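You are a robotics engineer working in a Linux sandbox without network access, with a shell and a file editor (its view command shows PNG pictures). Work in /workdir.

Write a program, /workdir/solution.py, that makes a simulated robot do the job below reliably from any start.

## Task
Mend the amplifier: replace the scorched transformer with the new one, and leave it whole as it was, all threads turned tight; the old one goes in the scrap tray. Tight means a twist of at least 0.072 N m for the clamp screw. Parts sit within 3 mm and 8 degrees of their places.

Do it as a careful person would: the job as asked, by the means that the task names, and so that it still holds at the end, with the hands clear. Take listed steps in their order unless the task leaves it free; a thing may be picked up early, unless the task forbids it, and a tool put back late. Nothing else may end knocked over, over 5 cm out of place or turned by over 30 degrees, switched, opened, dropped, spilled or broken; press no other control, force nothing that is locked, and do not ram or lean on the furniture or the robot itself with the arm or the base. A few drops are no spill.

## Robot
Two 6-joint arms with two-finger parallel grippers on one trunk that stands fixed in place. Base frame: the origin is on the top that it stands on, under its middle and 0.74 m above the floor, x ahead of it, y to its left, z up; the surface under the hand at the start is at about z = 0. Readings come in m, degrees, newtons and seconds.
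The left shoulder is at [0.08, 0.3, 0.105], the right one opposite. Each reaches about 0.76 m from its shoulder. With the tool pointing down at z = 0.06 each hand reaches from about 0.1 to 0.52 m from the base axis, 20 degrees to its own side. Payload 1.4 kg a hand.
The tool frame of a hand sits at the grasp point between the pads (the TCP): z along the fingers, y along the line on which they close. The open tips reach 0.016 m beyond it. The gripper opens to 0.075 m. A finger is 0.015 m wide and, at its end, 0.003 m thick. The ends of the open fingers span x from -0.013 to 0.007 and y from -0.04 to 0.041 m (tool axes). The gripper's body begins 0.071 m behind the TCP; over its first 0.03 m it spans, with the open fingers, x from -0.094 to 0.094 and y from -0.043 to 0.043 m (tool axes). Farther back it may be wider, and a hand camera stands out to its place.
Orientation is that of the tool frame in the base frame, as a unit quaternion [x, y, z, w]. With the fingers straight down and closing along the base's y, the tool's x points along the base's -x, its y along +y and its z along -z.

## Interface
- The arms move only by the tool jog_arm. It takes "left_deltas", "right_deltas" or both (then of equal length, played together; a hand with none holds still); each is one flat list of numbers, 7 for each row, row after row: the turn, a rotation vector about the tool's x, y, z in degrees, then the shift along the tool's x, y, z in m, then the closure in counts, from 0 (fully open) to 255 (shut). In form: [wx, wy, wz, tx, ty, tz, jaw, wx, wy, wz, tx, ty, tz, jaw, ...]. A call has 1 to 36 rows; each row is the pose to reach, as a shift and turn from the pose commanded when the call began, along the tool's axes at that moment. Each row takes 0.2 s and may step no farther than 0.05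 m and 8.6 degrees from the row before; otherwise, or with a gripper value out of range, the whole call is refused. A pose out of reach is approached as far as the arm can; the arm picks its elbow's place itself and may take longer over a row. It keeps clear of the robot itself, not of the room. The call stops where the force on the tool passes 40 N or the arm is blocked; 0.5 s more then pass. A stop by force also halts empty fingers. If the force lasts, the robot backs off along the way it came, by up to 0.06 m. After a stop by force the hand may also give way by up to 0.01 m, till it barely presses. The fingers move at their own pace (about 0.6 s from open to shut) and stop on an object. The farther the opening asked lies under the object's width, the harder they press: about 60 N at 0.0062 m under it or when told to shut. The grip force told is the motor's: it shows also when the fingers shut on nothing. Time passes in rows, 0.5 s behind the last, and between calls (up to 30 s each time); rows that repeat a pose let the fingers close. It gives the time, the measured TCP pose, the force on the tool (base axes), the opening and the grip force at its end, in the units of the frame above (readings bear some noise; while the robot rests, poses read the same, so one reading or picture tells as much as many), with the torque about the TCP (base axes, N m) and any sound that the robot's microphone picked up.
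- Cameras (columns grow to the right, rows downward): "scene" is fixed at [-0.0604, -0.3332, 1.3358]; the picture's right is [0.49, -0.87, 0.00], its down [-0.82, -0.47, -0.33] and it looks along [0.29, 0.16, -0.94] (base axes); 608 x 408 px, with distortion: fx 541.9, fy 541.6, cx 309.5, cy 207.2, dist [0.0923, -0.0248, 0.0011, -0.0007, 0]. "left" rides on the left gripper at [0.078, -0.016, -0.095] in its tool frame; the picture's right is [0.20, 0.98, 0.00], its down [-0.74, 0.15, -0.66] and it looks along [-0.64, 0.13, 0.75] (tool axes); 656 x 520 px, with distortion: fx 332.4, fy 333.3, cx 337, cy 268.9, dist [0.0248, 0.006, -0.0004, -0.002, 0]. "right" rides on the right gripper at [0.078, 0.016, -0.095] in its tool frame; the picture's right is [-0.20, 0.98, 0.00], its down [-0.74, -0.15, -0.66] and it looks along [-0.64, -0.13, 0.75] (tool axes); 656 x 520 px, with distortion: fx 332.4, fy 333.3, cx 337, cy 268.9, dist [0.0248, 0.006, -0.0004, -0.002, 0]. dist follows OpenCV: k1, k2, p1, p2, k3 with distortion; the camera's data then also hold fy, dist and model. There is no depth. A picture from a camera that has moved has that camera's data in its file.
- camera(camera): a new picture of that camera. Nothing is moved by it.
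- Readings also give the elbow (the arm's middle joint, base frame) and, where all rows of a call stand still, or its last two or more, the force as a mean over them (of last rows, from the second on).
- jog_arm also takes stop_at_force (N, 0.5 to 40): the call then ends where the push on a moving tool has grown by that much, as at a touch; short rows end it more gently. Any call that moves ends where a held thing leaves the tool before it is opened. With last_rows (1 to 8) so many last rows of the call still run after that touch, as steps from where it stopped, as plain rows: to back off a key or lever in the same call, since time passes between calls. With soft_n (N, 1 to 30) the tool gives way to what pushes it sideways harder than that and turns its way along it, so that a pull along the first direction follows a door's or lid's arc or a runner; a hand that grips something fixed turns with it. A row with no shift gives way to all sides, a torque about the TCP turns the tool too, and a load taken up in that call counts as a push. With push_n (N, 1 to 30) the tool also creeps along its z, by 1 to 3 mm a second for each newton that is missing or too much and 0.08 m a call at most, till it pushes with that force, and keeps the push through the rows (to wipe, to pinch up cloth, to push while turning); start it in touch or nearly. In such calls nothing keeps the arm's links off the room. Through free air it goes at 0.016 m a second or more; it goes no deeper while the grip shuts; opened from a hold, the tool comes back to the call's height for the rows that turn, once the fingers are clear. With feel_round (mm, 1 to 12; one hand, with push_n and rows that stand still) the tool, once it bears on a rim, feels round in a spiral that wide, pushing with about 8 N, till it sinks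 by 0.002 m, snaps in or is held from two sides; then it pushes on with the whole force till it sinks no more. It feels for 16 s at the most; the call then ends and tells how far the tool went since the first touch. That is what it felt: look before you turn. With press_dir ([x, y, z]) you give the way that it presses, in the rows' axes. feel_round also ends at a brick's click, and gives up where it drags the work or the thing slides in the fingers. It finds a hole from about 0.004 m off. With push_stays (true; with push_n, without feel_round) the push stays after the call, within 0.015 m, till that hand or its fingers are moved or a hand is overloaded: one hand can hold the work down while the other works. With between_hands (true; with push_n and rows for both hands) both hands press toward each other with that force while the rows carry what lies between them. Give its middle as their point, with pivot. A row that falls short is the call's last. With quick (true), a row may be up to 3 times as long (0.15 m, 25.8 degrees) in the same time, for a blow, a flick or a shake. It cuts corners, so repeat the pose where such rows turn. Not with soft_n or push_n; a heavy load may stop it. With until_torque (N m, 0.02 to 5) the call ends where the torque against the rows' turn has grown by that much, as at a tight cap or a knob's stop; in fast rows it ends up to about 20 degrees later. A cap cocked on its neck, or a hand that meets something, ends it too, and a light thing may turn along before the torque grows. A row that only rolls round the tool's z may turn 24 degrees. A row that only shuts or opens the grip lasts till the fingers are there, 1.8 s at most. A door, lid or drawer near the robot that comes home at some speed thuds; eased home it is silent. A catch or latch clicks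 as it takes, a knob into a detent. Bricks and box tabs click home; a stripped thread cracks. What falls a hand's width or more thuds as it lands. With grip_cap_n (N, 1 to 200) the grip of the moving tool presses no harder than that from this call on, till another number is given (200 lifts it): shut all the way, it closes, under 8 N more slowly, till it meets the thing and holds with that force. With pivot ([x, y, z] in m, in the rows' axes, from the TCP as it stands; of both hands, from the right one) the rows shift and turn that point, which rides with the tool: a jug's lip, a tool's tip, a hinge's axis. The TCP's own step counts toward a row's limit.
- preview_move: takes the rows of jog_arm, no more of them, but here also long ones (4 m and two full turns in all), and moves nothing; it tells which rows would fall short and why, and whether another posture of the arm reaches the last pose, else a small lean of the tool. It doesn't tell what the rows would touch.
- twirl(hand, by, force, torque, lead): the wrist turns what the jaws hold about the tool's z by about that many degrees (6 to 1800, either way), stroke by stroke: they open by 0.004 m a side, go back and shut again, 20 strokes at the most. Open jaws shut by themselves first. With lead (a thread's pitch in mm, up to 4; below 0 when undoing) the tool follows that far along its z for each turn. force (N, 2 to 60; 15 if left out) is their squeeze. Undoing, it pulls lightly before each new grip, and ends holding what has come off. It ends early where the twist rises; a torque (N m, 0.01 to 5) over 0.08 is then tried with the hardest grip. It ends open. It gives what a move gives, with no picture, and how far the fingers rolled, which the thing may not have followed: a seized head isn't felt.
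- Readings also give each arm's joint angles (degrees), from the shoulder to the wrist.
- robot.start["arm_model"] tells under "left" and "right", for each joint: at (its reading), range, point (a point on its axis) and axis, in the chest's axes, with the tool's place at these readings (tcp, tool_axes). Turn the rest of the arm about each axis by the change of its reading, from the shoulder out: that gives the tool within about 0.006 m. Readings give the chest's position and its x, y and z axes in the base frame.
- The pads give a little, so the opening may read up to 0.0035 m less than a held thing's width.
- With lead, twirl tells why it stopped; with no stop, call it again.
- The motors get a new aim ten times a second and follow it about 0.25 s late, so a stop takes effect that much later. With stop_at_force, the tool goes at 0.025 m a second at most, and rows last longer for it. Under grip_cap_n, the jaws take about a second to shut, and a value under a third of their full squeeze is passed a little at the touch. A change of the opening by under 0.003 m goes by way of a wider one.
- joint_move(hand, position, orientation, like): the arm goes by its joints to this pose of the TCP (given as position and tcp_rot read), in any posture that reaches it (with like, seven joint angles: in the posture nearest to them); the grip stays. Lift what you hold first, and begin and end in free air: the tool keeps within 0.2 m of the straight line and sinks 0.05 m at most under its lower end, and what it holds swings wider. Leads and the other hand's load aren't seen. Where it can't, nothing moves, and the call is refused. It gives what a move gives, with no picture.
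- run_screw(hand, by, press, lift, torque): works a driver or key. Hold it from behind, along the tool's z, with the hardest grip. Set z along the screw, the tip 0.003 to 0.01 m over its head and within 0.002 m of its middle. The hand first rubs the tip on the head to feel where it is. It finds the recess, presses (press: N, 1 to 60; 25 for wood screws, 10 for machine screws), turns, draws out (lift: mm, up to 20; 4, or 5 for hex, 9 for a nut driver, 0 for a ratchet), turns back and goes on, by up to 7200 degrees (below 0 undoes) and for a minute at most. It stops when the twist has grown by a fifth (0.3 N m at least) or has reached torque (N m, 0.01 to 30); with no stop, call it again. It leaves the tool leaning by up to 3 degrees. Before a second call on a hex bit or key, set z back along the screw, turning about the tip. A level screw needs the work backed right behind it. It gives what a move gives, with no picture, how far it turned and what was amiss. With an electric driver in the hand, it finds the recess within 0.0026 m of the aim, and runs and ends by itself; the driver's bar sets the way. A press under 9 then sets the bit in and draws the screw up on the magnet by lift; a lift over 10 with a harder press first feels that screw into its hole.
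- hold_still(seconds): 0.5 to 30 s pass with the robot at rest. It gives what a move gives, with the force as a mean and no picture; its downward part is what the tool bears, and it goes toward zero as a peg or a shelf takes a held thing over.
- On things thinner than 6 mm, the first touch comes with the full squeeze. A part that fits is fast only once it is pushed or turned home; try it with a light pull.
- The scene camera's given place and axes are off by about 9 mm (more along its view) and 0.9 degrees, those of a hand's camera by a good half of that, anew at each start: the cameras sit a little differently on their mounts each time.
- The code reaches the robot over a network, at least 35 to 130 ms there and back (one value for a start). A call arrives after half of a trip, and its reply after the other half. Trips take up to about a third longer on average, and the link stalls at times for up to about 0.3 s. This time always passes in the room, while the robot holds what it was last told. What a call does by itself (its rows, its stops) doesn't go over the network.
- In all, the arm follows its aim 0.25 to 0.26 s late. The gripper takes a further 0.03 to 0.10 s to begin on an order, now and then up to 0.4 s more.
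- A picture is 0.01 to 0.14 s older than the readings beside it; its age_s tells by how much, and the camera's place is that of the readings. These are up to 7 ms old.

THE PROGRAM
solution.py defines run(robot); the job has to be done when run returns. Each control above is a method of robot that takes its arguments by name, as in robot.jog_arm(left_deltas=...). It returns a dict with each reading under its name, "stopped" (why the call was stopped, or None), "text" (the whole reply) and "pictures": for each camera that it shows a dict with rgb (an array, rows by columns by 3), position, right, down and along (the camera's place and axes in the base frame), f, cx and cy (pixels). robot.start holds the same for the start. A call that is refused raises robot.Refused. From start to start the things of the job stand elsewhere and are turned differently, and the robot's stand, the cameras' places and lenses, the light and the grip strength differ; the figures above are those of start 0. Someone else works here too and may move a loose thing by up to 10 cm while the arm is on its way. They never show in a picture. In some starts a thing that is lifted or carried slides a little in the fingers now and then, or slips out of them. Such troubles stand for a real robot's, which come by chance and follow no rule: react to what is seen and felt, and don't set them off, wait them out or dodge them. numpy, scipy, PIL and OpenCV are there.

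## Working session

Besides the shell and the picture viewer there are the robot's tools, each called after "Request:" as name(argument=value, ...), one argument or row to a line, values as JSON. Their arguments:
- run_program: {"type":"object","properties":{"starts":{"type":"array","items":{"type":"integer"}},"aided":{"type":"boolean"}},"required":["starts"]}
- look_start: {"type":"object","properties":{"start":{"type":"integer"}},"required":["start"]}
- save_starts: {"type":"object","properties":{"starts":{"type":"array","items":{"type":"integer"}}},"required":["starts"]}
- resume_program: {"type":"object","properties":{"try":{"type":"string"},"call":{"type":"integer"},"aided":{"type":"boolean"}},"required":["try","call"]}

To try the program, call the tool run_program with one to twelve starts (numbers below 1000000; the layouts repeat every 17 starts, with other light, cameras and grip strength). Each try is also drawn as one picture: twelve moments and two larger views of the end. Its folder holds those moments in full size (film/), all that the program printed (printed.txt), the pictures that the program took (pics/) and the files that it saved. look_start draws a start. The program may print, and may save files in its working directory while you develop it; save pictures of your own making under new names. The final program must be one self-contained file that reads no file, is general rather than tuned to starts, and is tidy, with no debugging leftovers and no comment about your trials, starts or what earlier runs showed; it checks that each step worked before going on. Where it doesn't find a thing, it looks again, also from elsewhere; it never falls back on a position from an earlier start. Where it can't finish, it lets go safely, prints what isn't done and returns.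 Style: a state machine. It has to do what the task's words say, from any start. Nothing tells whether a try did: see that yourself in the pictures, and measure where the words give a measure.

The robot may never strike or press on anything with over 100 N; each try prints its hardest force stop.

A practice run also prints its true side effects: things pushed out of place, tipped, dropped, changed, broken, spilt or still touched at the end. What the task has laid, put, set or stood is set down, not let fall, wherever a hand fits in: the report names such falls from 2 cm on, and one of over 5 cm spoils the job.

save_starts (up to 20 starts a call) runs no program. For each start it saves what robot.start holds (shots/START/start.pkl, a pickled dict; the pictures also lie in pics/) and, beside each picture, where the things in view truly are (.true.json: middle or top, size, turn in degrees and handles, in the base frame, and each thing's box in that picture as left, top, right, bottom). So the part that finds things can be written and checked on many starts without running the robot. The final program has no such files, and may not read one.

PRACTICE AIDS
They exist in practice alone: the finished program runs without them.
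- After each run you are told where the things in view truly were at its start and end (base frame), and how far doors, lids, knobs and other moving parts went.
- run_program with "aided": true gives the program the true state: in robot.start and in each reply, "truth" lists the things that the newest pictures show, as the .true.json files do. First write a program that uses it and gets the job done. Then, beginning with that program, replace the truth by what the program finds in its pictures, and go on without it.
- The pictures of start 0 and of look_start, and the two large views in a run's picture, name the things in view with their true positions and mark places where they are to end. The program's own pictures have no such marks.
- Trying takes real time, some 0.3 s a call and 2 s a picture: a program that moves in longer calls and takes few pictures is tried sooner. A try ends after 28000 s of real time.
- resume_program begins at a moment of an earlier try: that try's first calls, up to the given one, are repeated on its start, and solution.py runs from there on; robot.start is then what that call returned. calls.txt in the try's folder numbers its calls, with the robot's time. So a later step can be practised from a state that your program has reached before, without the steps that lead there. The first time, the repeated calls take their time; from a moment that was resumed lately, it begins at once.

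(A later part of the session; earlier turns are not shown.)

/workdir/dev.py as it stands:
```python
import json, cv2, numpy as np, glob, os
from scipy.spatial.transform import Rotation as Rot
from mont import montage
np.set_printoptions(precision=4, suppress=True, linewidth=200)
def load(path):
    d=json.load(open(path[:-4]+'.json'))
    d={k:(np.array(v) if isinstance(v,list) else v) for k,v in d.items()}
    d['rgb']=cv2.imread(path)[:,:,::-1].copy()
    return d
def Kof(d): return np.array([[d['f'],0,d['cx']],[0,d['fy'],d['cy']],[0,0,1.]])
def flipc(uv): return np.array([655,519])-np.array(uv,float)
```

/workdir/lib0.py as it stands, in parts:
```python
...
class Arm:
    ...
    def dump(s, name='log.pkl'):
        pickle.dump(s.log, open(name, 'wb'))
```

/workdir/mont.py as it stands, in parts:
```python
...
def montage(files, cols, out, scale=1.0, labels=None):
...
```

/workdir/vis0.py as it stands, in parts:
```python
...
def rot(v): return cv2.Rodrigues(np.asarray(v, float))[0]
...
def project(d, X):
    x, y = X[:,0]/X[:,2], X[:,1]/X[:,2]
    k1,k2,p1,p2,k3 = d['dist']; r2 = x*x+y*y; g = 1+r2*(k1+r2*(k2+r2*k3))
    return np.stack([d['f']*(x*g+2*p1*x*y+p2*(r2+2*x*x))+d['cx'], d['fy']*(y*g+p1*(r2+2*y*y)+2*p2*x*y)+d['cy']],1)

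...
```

View /workdir/view/a.png

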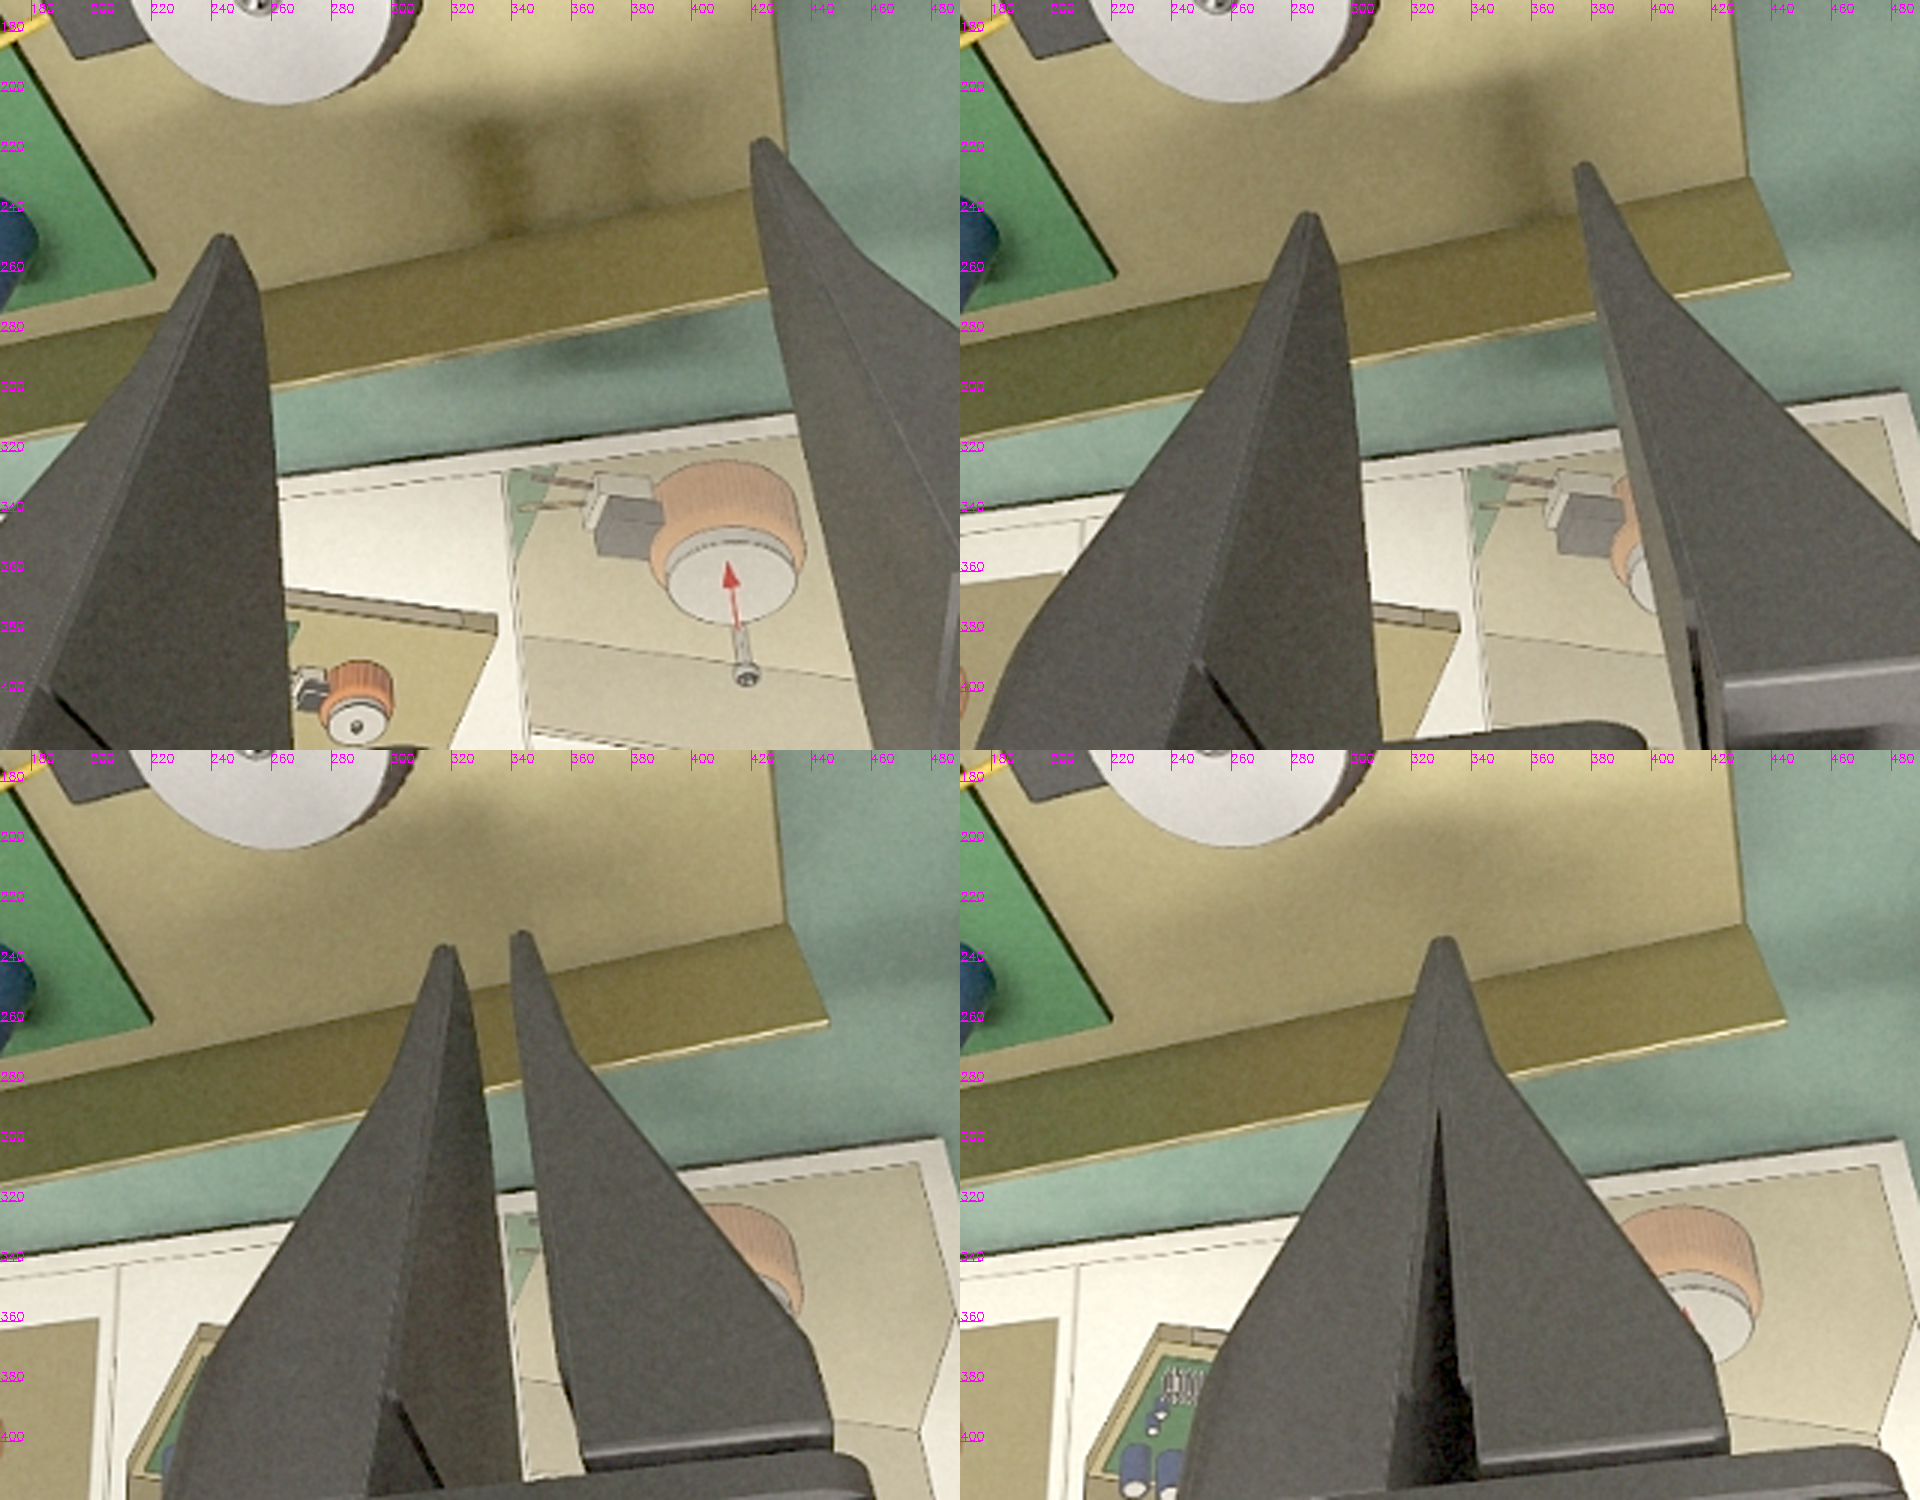

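Request:
save_starts(
  starts=[17,18,19,20,21,22,23,24,25,26,27,28,29,30,31,32,33,34,35,36],
)

```text
shots/17: start.pkl, pics/000_scene.true.json, pics/000_right.true.json, pics/000_left.true.json
shots/18: start.pkl, pics/000_scene.true.json, pics/000_right.true.json, pics/000_left.true.json
shots/19: start.pkl, pics/000_scene.true.json, pics/000_right.true.json, pics/000_left.true.json
shots/20: start.pkl, pics/000_scene.true.json, pics/000_right.true.json, pics/000_left.true.json
shots/21: start.pkl, pics/000_scene.true.json, pics/000_right.true.json, pics/000_left.true.json
shots/22: start.pkl, pics/000_scene.true.json, pics/000_right.true.json, pics/000_left.true.json
shots/23: start.pkl, pics/000_scene.true.json, pics/000_right.true.json, pics/000_left.true.json
shots/24: start.pkl, pics/000_scene.true.json, pics/000_right.true.json, pics/000_left.true.json
shots/25: start.pkl, pics/000_scene.true.json, pics/000_right.true.json, pics/000_left.true.json
shots/26: start.pkl, pics/000_scene.true.json, pics/000_right.true.json, pics/000_left.true.json
shots/27: start.pkl, pics/000_scene.true.json, pics/000_right.true.json, pics/000_left.true.json
shots/28: start.pkl, pics/000_scene.true.json, pics/000_right.true.json, pics/000_left.true.json
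shots/29: start.pkl, pics/000_scene.true.json, pics/000_right.true.json, pics/000_left.true.json
shots/30: start.pkl, pics/000_scene.true.json, pics/000_right.true.json, pics/000_left.true.json
shots/31: start.pkl, pics/000_scene.true.json, pics/000_right.true.json, pics/000_left.true.json
shots/32: start.pkl, pics/000_scene.true.json, pics/000_right.true.json, pics/000_left.true.json
shots/33: start.pkl, pics/000_scene.true.json, pics/000_right.true.json, pics/000_left.true.json
shots/34: start.pkl, pics/000_scene.true.json, pics/000_right.true.json, pics/000_left.true.json
shots/35: start.pkl, pics/000_scene.true.json, pics/000_right.true.json, pics/000_left.true.json
shots/36: start.pkl, pics/000_scene.true.json, pics/000_right.true.json, pics/000_left.true.json
```

Request:
save_starts(
  starts=[37,38,39,40,41,42,43,44,45,46,47,48,49,50],
)

```text
shots/37: start.pkl, pics/000_scene.true.json, pics/000_right.true.json, pics/000_left.true.json
shots/38: start.pkl, pics/000_scene.true.json, pics/000_right.true.json, pics/000_left.true.json
shots/39: start.pkl, pics/000_scene.true.json, pics/000_right.true.json, pics/000_left.true.json
shots/40: start.pkl, pics/000_scene.true.json, pics/000_right.true.json, pics/000_left.true.json
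shots/41: start.pkl, pics/000_scene.true.json, pics/000_right.true.json, pics/000_left.true.json
shots/42: start.pkl, pics/000_scene.true.json, pics/000_right.true.json, pics/000_left.true.json
shots/43: start.pkl, pics/000_scene.true.json, pics/000_right.true.json, pics/000_left.true.json
shots/44: start.pkl, pics/000_scene.true.json, pics/000_right.true.json, pics/000_left.true.json
shots/45: start.pkl, pics/000_scene.true.json, pics/000_right.true.json, pics/000_left.true.json
shots/46: start.pkl, pics/000_scene.true.json, pics/000_right.true.json, pics/000_left.true.json
shots/47: start.pkl, pics/000_scene.true.json, pics/000_right.true.json, pics/000_left.true.json
shots/48: start.pkl, pics/000_scene.true.json, pics/000_right.true.json, pics/000_left.true.json
shots/49: start.pkl, pics/000_scene.true.json, pics/000_right.true.json, pics/000_left.true.json
shots/50: start.pkl, pics/000_scene.true.json, pics/000_right.true.json, pics/000_left.true.json
```

```bash
cd /workdir; cat > t6.py <<'E'
from vis0 import *
ims=[]
for i in range(17,47):
    d=pickle.load(open(f'shots/{i}/start.pkl','rb'))['pictures']['right']; ims.append(d['rgb'][::-1,::-1,::-1].copy())
montage(ims,6,'view/a.png',.5,list(range(17,47)))
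T={}
for i in range(51):
    s=pickle.load(open(f'shots/{i}/start.pkl','rb')); d=s['pictures']['right']; seen={}
    for c in ['scene','left','right']:
        for t in json.load(open(f'/workdir/shots/{i}/pics/000_{c}.true.json'))['things']: seen.setdefault(t['name'],t)
    g=lambda n:(seen[n]['centre'][:2],seen[n]['yaw'],seen[n]['tilt']) if n in seen else None
    T.setdefault(i%17,[]).append((g('amplifier chassis'),g('new transformer'),d['f'],d['rgb'].shape[:2],s['right_position']))
for k in (0,1,9,13):
    for r in T[k]: print(k,r)
print(sorted(set(r[2] for v in T.values() for r in v)))
E
python3 t6.py
```

```text
0 (([0.282, -0.186], -115.0, 0), ([0.473, -0.357], 156.0, 19), 332.4, (520, 656), [0.3985, -0.2979, 0.1308])
0 (([0.282, -0.186], -115.0, 0), ([0.473, -0.357], 156.0, 19), 332.4, (520, 656), [0.3985, -0.2978, 0.1309])
0 (([0.282, -0.186], -115.0, 0), ([0.473, -0.357], 156.0, 19), 332.4, (520, 656), [0.3981, -0.2979, 0.1308])
1 (([0.283, -0.12], -86.0, 0), ([0.366, -0.371], -11.0, 0), 332.4, (520, 656), [0.3999, -0.2982, 0.1302])
1 (([0.283, -0.12], -86.0, 0), ([0.366, -0.371], -11.0, 0), 332.4, (520, 656), [0.3997, -0.2984, 0.1301])
1 (([0.283, -0.12], -86.0, 0), ([0.366, -0.371], -11.0, 0), 332.4, (520, 656), [0.3997, -0.2984, 0.1301])
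9 (([0.377, -0.118], -89.0, 0), None, 332.4, (520, 656), [0.3984, -0.2978, 0.1308])
9 (([0.377, -0.118], -89.0, 0), ([0.216, -0.119], 8.0, 0), 332.4, (520, 656), [0.3981, -0.2981, 0.1307])
9 (([0.377, -0.118], -89.0, 0), ([0.216, -0.119], 8.0, 0), 332.4, (520, 656), [0.398, -0.298, 0.1308])
13 (([0.417, -0.204], -91.0, 0), ([0.264, -0.288], 146.0, 0), 332.4, (520, 656), [0.3982, -0.298, 0.1307])
13 (([0.417, -0.204], -91.0, 0), ([0.264, -0.288], 146.0, 0), 332.4, (520, 656), [0.3984, -0.2978, 0.1307])
13 (([0.417, -0.204], -91.0, 0), ([0.264, -0.288], 146.0, 0), 332.4, (520, 656), [0.3982, -0.2979, 0.1308])
[332.4]
```

View /workdir/view/a.png

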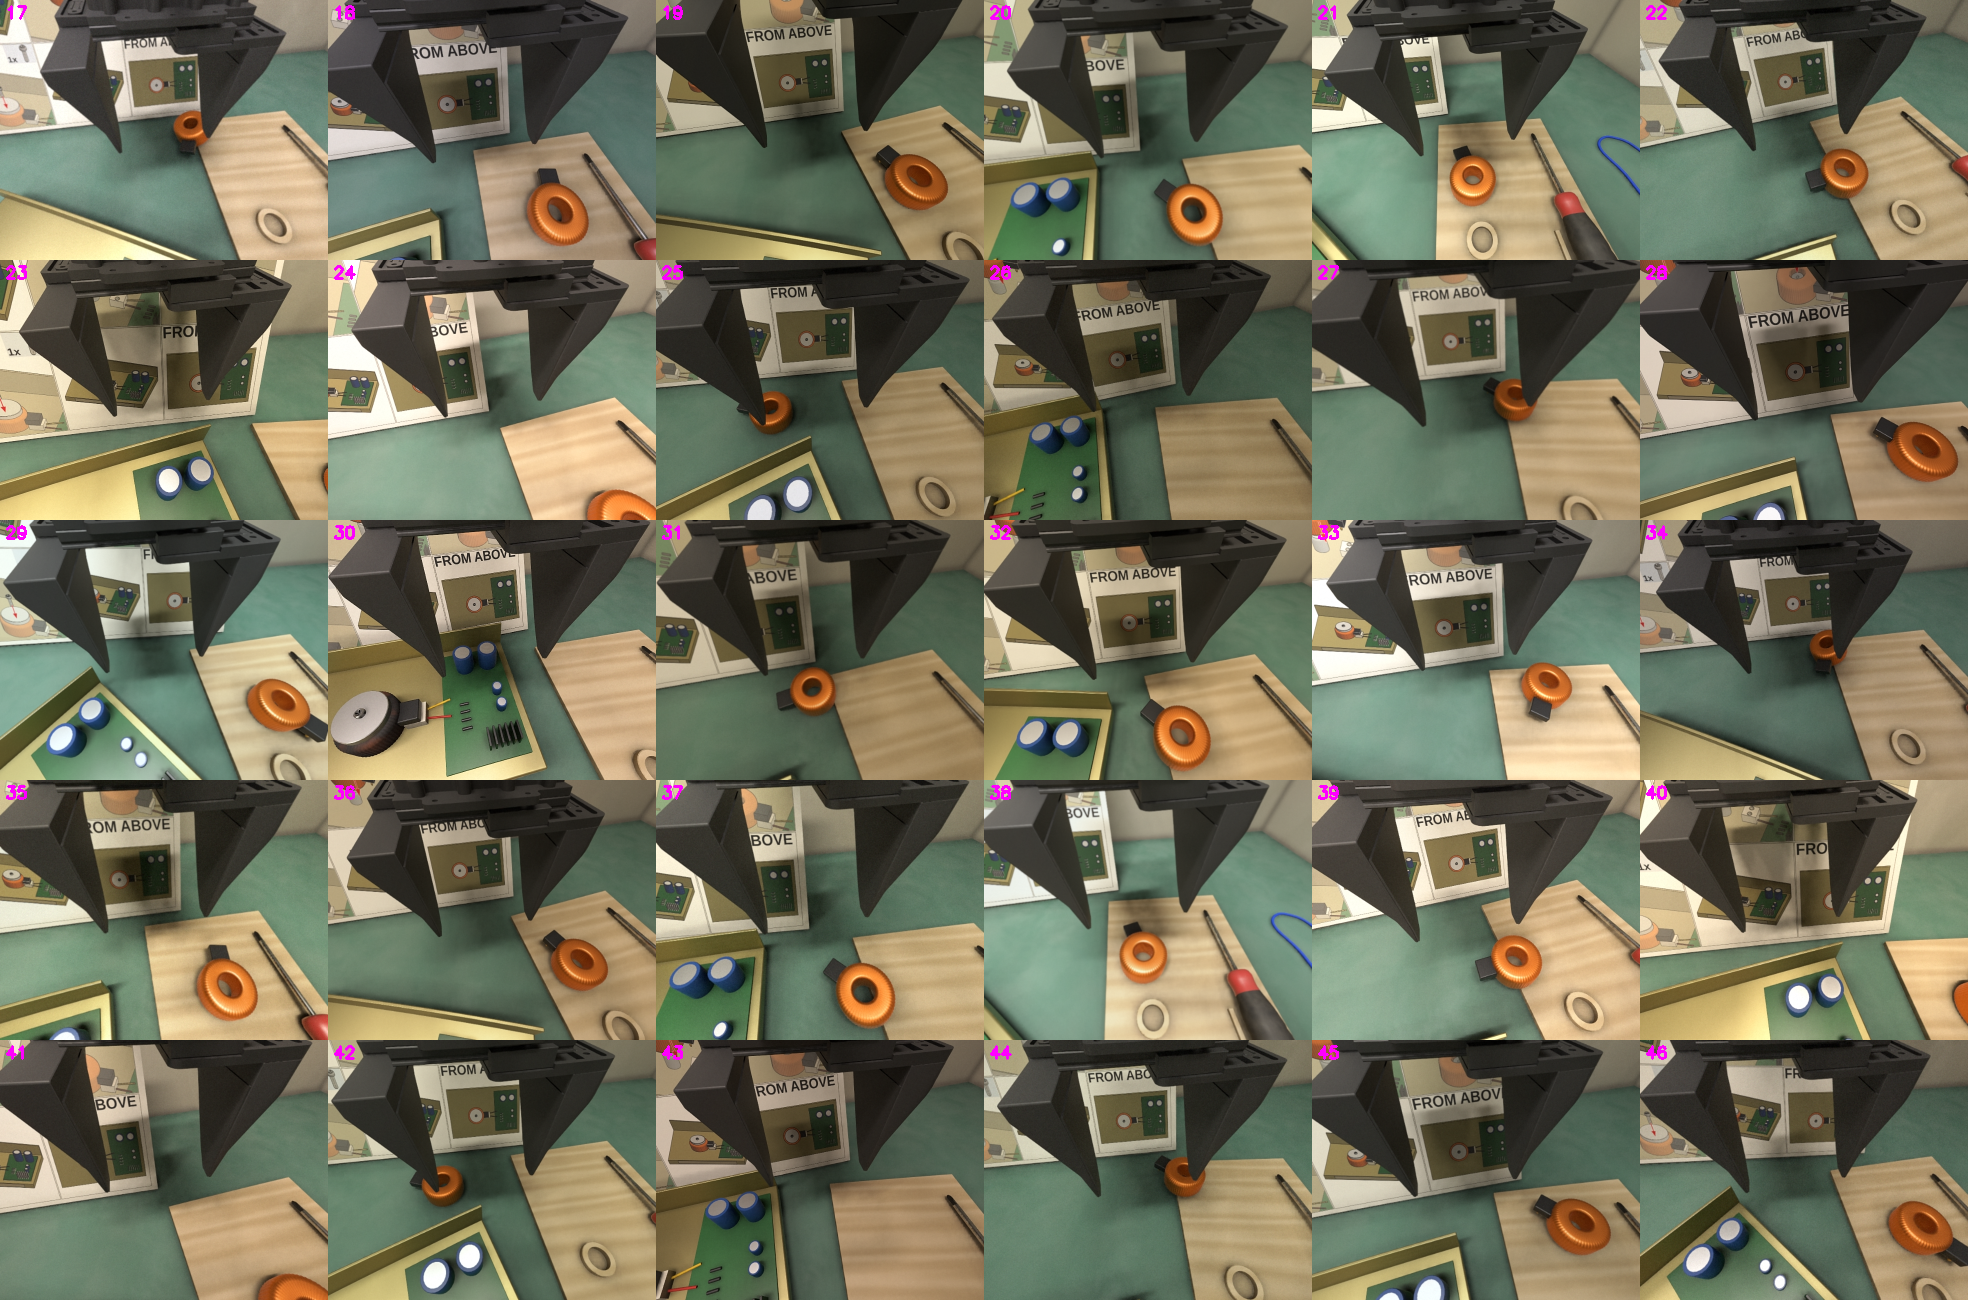

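```bash
cd /workdir; cat > t7.py <<'E'
from vis0 import *
L=pickle.load(open('runs/003_start11/log.pkl','rb')); d=L[-1]
Rm=np.array([[-0.2021,0.9794,-0.0012],[-0.739,-0.1533,-0.6561],[-0.6427,-0.1317,0.7547]]); Rm=Rot.from_matrix(Rm).as_matrix(); pm=np.array([.0783,.016,-.095])
obs=[(-1,.0749,0,(244.5,248)),(-1,.0749,1,(256,268)),(-1,.0749,2,(213,294)),(-1,.0371,0,(285.5,241)),(-1,.0371,1,(295,259)),(-1,.0371,2,(262,286)),(-1,.0371,3,(192,379)),(-1,.0079,0,(317.5,235)),(-1,.0079,2,(299,280)),(-1,.0079,3,(239,373)),
(1,.0749,0,(423.5,216)),(1,.0749,1,(420,235)),(1,.0749,2,(456,256)),(1,.0371,0,(377,224)),(1,.0371,2,(401,264)),(1,.0079,0,(343,231)),(1,.0079,2,(361,272)),(1,.0079,3,(439,367)),(-1,.0749,4,(267,420)),(-1,.0371,4,(310,418)),(1,.0749,4,(459,420)),(1,.0371,4,(412,419))]
def res(x):
    V=x[3:].reshape(-1,3); r=[]
    for s,w,k,uv in obs:
        X=V[k]*[1,s,1]+[0,s*w/2,0]; e=project(d,(Rm@(X-pm-x[:3]))[None])[0]-uv
        r+=[e[0]-e[1]*(.07 if s<0 else .21),e[1]*.05] if k==4 else list(e)
    return np.r_[r,(V[0,0]-.006)*1e4,(V[0,2]-.016)*1e4]
s=least_squares(res,np.r_[0,0,0,.006,.001,.016,-.008,0,.016,.007,.006,0,.01,.02,-.03,-.04,0,-.03],x_scale=1e-3)
print(s.x[:3]*1000,s.x[3:].reshape(-1,3)*1000,s.fun.round(1))
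E
python3 t7.py
```

```text
[ 6.737   2.9512 -5.8329] [[  6.       1.482   16.    ]
 [ -3.8925  -0.1615  15.0993]
 [  6.2522   7.394  -11.4331]
 [ -2.1595  26.9923 -44.0081]
 [-53.8327   2.8085 -35.9424]] [ -0.5  -0.5  -0.7  -2.9   0.7  -0.4  -0.1  -0.5   0.3  -0.4  -0.7   0.3   2.3   5.9   0.7  -0.1   0.2   0.4  -1.4   6.5  -0.1   0.7   0.7   3.    0.5   0.1   0.4   0.7   0.3   0.6   0.1  -0.4  -0.7
  -1.   -1.8 -11.2   0.5   0.4  -0.3   0.3   0.7  -0.5  -0.6  -0.3   0.   -0. ]
```

```bash
cd /workdir; cat > t8.py <<'E'
from vis0 import *
Rm=np.array([[-0.2021,0.9794,-0.0012],[-0.739,-0.1533,-0.6561],[-0.6427,-0.1317,0.7547]]); Rm=Rot.from_matrix(Rm).as_matrix(); pm=np.array([.0783,.016,-.095])
# vertices: inner far top, inner far tip, inner near tip, outer near tip, kink, outer top
V0=np.array([[-45,2.4,-26],[-5,0,15.5],[6,.4,16],[6,2.5,16],[6,7,-9],[4,22,-36]])*1e-3
V=np.stack([V0,V0])
NS=[24,6,2,14,20]
def sil(V,w):
    X,T=[],[]
    for f,s in enumerate((-1,1)):
        P=V[f]*[1,s,1]+[0,s*w/2,0]
        for k,n in enumerate(NS):
            u=.1+.8*(np.arange(n)+.5)/n
            X.append(P[k]+u[:,None]*(P[k+1]-P[k])); T.append(np.tile(-s*(P[k+1]-P[k]),(n,1)))
    return np.vstack(X),np.vstack(T)
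def proj(d,X,m): return project(d,(X-pm-m[3:])@(Rm@rot(-m[:3])).T)
def meas(d,X,T,m,L):
    uv=proj(d,X,m); tg=proj(d,X+T*1e-3,m)-uv; tg/=np.linalg.norm(tg,axis=1)[:,None]; n=np.stack([-tg[:,1],tg[:,0]],1)
    s=np.arange(-L-1,L+2.); P=(uv[:,None]+s[None,:,None]*n[:,None]).astype(np.float32)
    p=cv2.remap(d['g'],P[...,0],P[...,1],cv2.INTER_LINEAR,borderMode=cv2.BORDER_REPLICATE)
    g=p[:,2:]-p[:,:-2]; sc=g[:,1:-1]/(p[:,:-4]+10)*((g[:,1:-1]>=g[:,2:])&(g[:,1:-1]>=g[:,:-2]))*(np.arange(-L+1,L)*0+1)
    j=sc.argmax(1); i=np.arange(len(j)); off=s[2:-2][j]+.5*(g[i,j]-g[i,j+2])/np.minimum(g[i,j]-2*g[i,j+1]+g[i,j+2],-1e-6)
    return uv+off[:,None]*n,n,sc[i,j]>.06
def coarse(d,X,T):
    lg=np.log(cv2.GaussianBlur(d['g'],(0,0),2)+10); gx=cv2.Sobel(lg,-1,1,0)/8; gy=cv2.Sobel(lg,-1,0,1)/8
    m=np.zeros(6); uv=proj(d,X,m); tg=proj(d,X+T*1e-3,m)-uv; tg/=np.linalg.norm(tg,axis=1)[:,None]; n=np.stack([-tg[:,1],tg[:,0]],1)
    G=np.stack(np.meshgrid(np.arange(-12,12.1,1.),np.arange(-12,12.1,1.),np.arange(-18,18.1,3)),-1).reshape(-1,3)*1e-3@Rm
    P=project(d,((X[None]-G[:,None]-pm)@Rm.T).reshape(-1,3)).reshape(len(G),-1,2).astype(np.float32)
    s=cv2.remap(gx,P[...,0],P[...,1],1)*n[:,0]+cv2.remap(gy,P[...,0],P[...,1],1)*n[:,1]
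    return np.r_[0,0,0,G[np.clip(s,-.04,.04).sum(1).argmax()]]
D=[]
for i in range(51):
    d=pickle.load(open(f'shots/{i}/start.pkl','rb'))['pictures']['right']; d['g']=cv2.GaussianBlur(d['rgb'].astype(np.float32)@np.float32([.33,.4,.27]),(0,0),.8)
    d['m']=coarse(d,*sil(V,.0749)); D.append(d)
pri=np.r_[[1/np.radians(.3)]*3,[1/.003]*3]**2*.3**2*4
for L in (8,6,5,4,3,3,3,3,3):
    H=np.eye(36)*(1/.004)**2; b=(V-V0).ravel()*(1/.004)**2; tot=[]
    for d in D:
        X,T=sil(V,.0749)
        for it in range(3):
            hit,n,ok=meas(d,X,T,d['m'],L); f=lambda X,m:((proj(d,X,m)-hit)*n).sum(1)[ok]
            r=f(X,d['m']); J=np.stack([f(X,d['m']+e*1e-6)-r for e in np.eye(6)],1)*1e6; w=1/(1+(r/(L/3))**2)**2
            A=J.T@(J*w[:,None])+np.diag(pri); gp=J.T@(w*r)+pri*d['m']
            if it<2: d['m']=d['m']-np.linalg.solve(A,gp)
        Jm=np.stack([f(sil(V+e.reshape(2,6,3)*1e-6,.0749)[0],d['m'])-r for e in np.eye(36)],1)*1e6
        B=J.T@(Jm*w[:,None]); Ai=np.linalg.inv(A); H+=Jm.T@(Jm*w[:,None])-B.T@Ai@B; b+=Jm.T@(w*r)-B.T@Ai@gp; tot.append(r); d['in']=(np.abs(r)<.7).sum()
    V=V-np.linalg.solve(H,b).reshape(2,6,3); print(L,np.median(np.abs(np.concatenate(tot))),len(np.concatenate(tot))/51)
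print((V*1000).round(2)); M=np.array([d['m'] for d in D]); M[:,:3]*=57.3; M[:,3:]*=1000
print(M.mean(0),M.std(0),np.abs(M).max(0)); print(M[[0,11]]); print([d['in'] for d in D])
pickle.dump(V,open('V.pkl','wb'))
ims=[]
for d in [D[0],D[11],D[19],D[31]]:
    im=cv2.resize((255*(d['rgb'][150:420,160:520,::-1]/255.)**.6).astype(np.uint8),None,fx=2.5,fy=2.5,interpolation=cv2.INTER_CUBIC)
    for p in proj(d,sil(V,.0749)[0],d['m']): cv2.circle(im,tuple(int(round(v*16)) for v in (p-[160,150]+.5)*2.5-.5),16,(255,0,255),-1,cv2.LINE_AA,4)
    ims.append(im)
montage(ims,2,'view/a.png')
E
python3 t8.py
```

```text
8 0.42744395136830754 131.31372549019608
6 0.09355894476175375 131.13725490196077
5 0.08011421188712206 131.05882352941177
4 0.0787588581442786 130.80392156862746
3 0.07575840502977221 130.15686274509804
3 0.07516521215436886 130.13725490196077
3 0.07484602555630043 130.23529411764707
3 0.07495649904012927 130.2156862745098
3 0.07549611479044255 130.15686274509804
[[[-43.68   2.08 -27.22]
  [ -5.83  -0.26  14.29]
  [  5.5    0.17  15.56]
  [  6.6    2.67  15.64]
  [  6.37   7.63 -11.23]
  [  6.43  18.51 -37.44]]

 [[-44.06   1.39 -26.9 ]
  [ -9.03  -0.7   11.86]
  [  4.72  -0.34  16.66]
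  [  6.15   2.22  16.18]
  [  6.27   7.12 -11.57]
  [  6.15  18.12 -37.65]]]
[-0.0033  0.0074 -0.0036 -0.0519  0.0893  0.4498] [0.3186 0.2451 0.249  4.8616 3.2849 4.694 ] [ 0.7554  0.5459  0.6939 12.7309  7.1305 10.3305]
[[-0.0664 -0.3226  0.2064 -1.3695 -0.9421 -2.9897]
 [-0.4372  0.2471  0.1179  5.9936  1.9322 -6.8472]]
[np.int64(129), np.int64(130), np.int64(131), np.int64(116), np.int64(131), np.int64(126), np.int64(121), np.int64(130), np.int64(126), np.int64(131), np.int64(128), np.int64(124), np.int64(130), np.int64(124), np.int64(128), np.int64(120), np.int64(131), np.int64(125), np.int64(129), np.int64(131), np.int64(124), np.int64(130), np.int64(122), np.int64(121), np.int64(131), np.int64(125), np.int64(123), np.int64(124), np.int64(121), np.int64(131), np.int64(131), np.int64(128), np.int64(128), np.int64(130), np.int64(127), np.int64(128), np.int64(131), np.int64(130), np.int64(130), np.int64(130), np.int64(122), np.int64(129), np.int64(121), np.int64(130), np.int64(127), np.int64(109), np.int64(129), np.int64(105), np.int64(132), np.int64(125), np.int64(130)]
```

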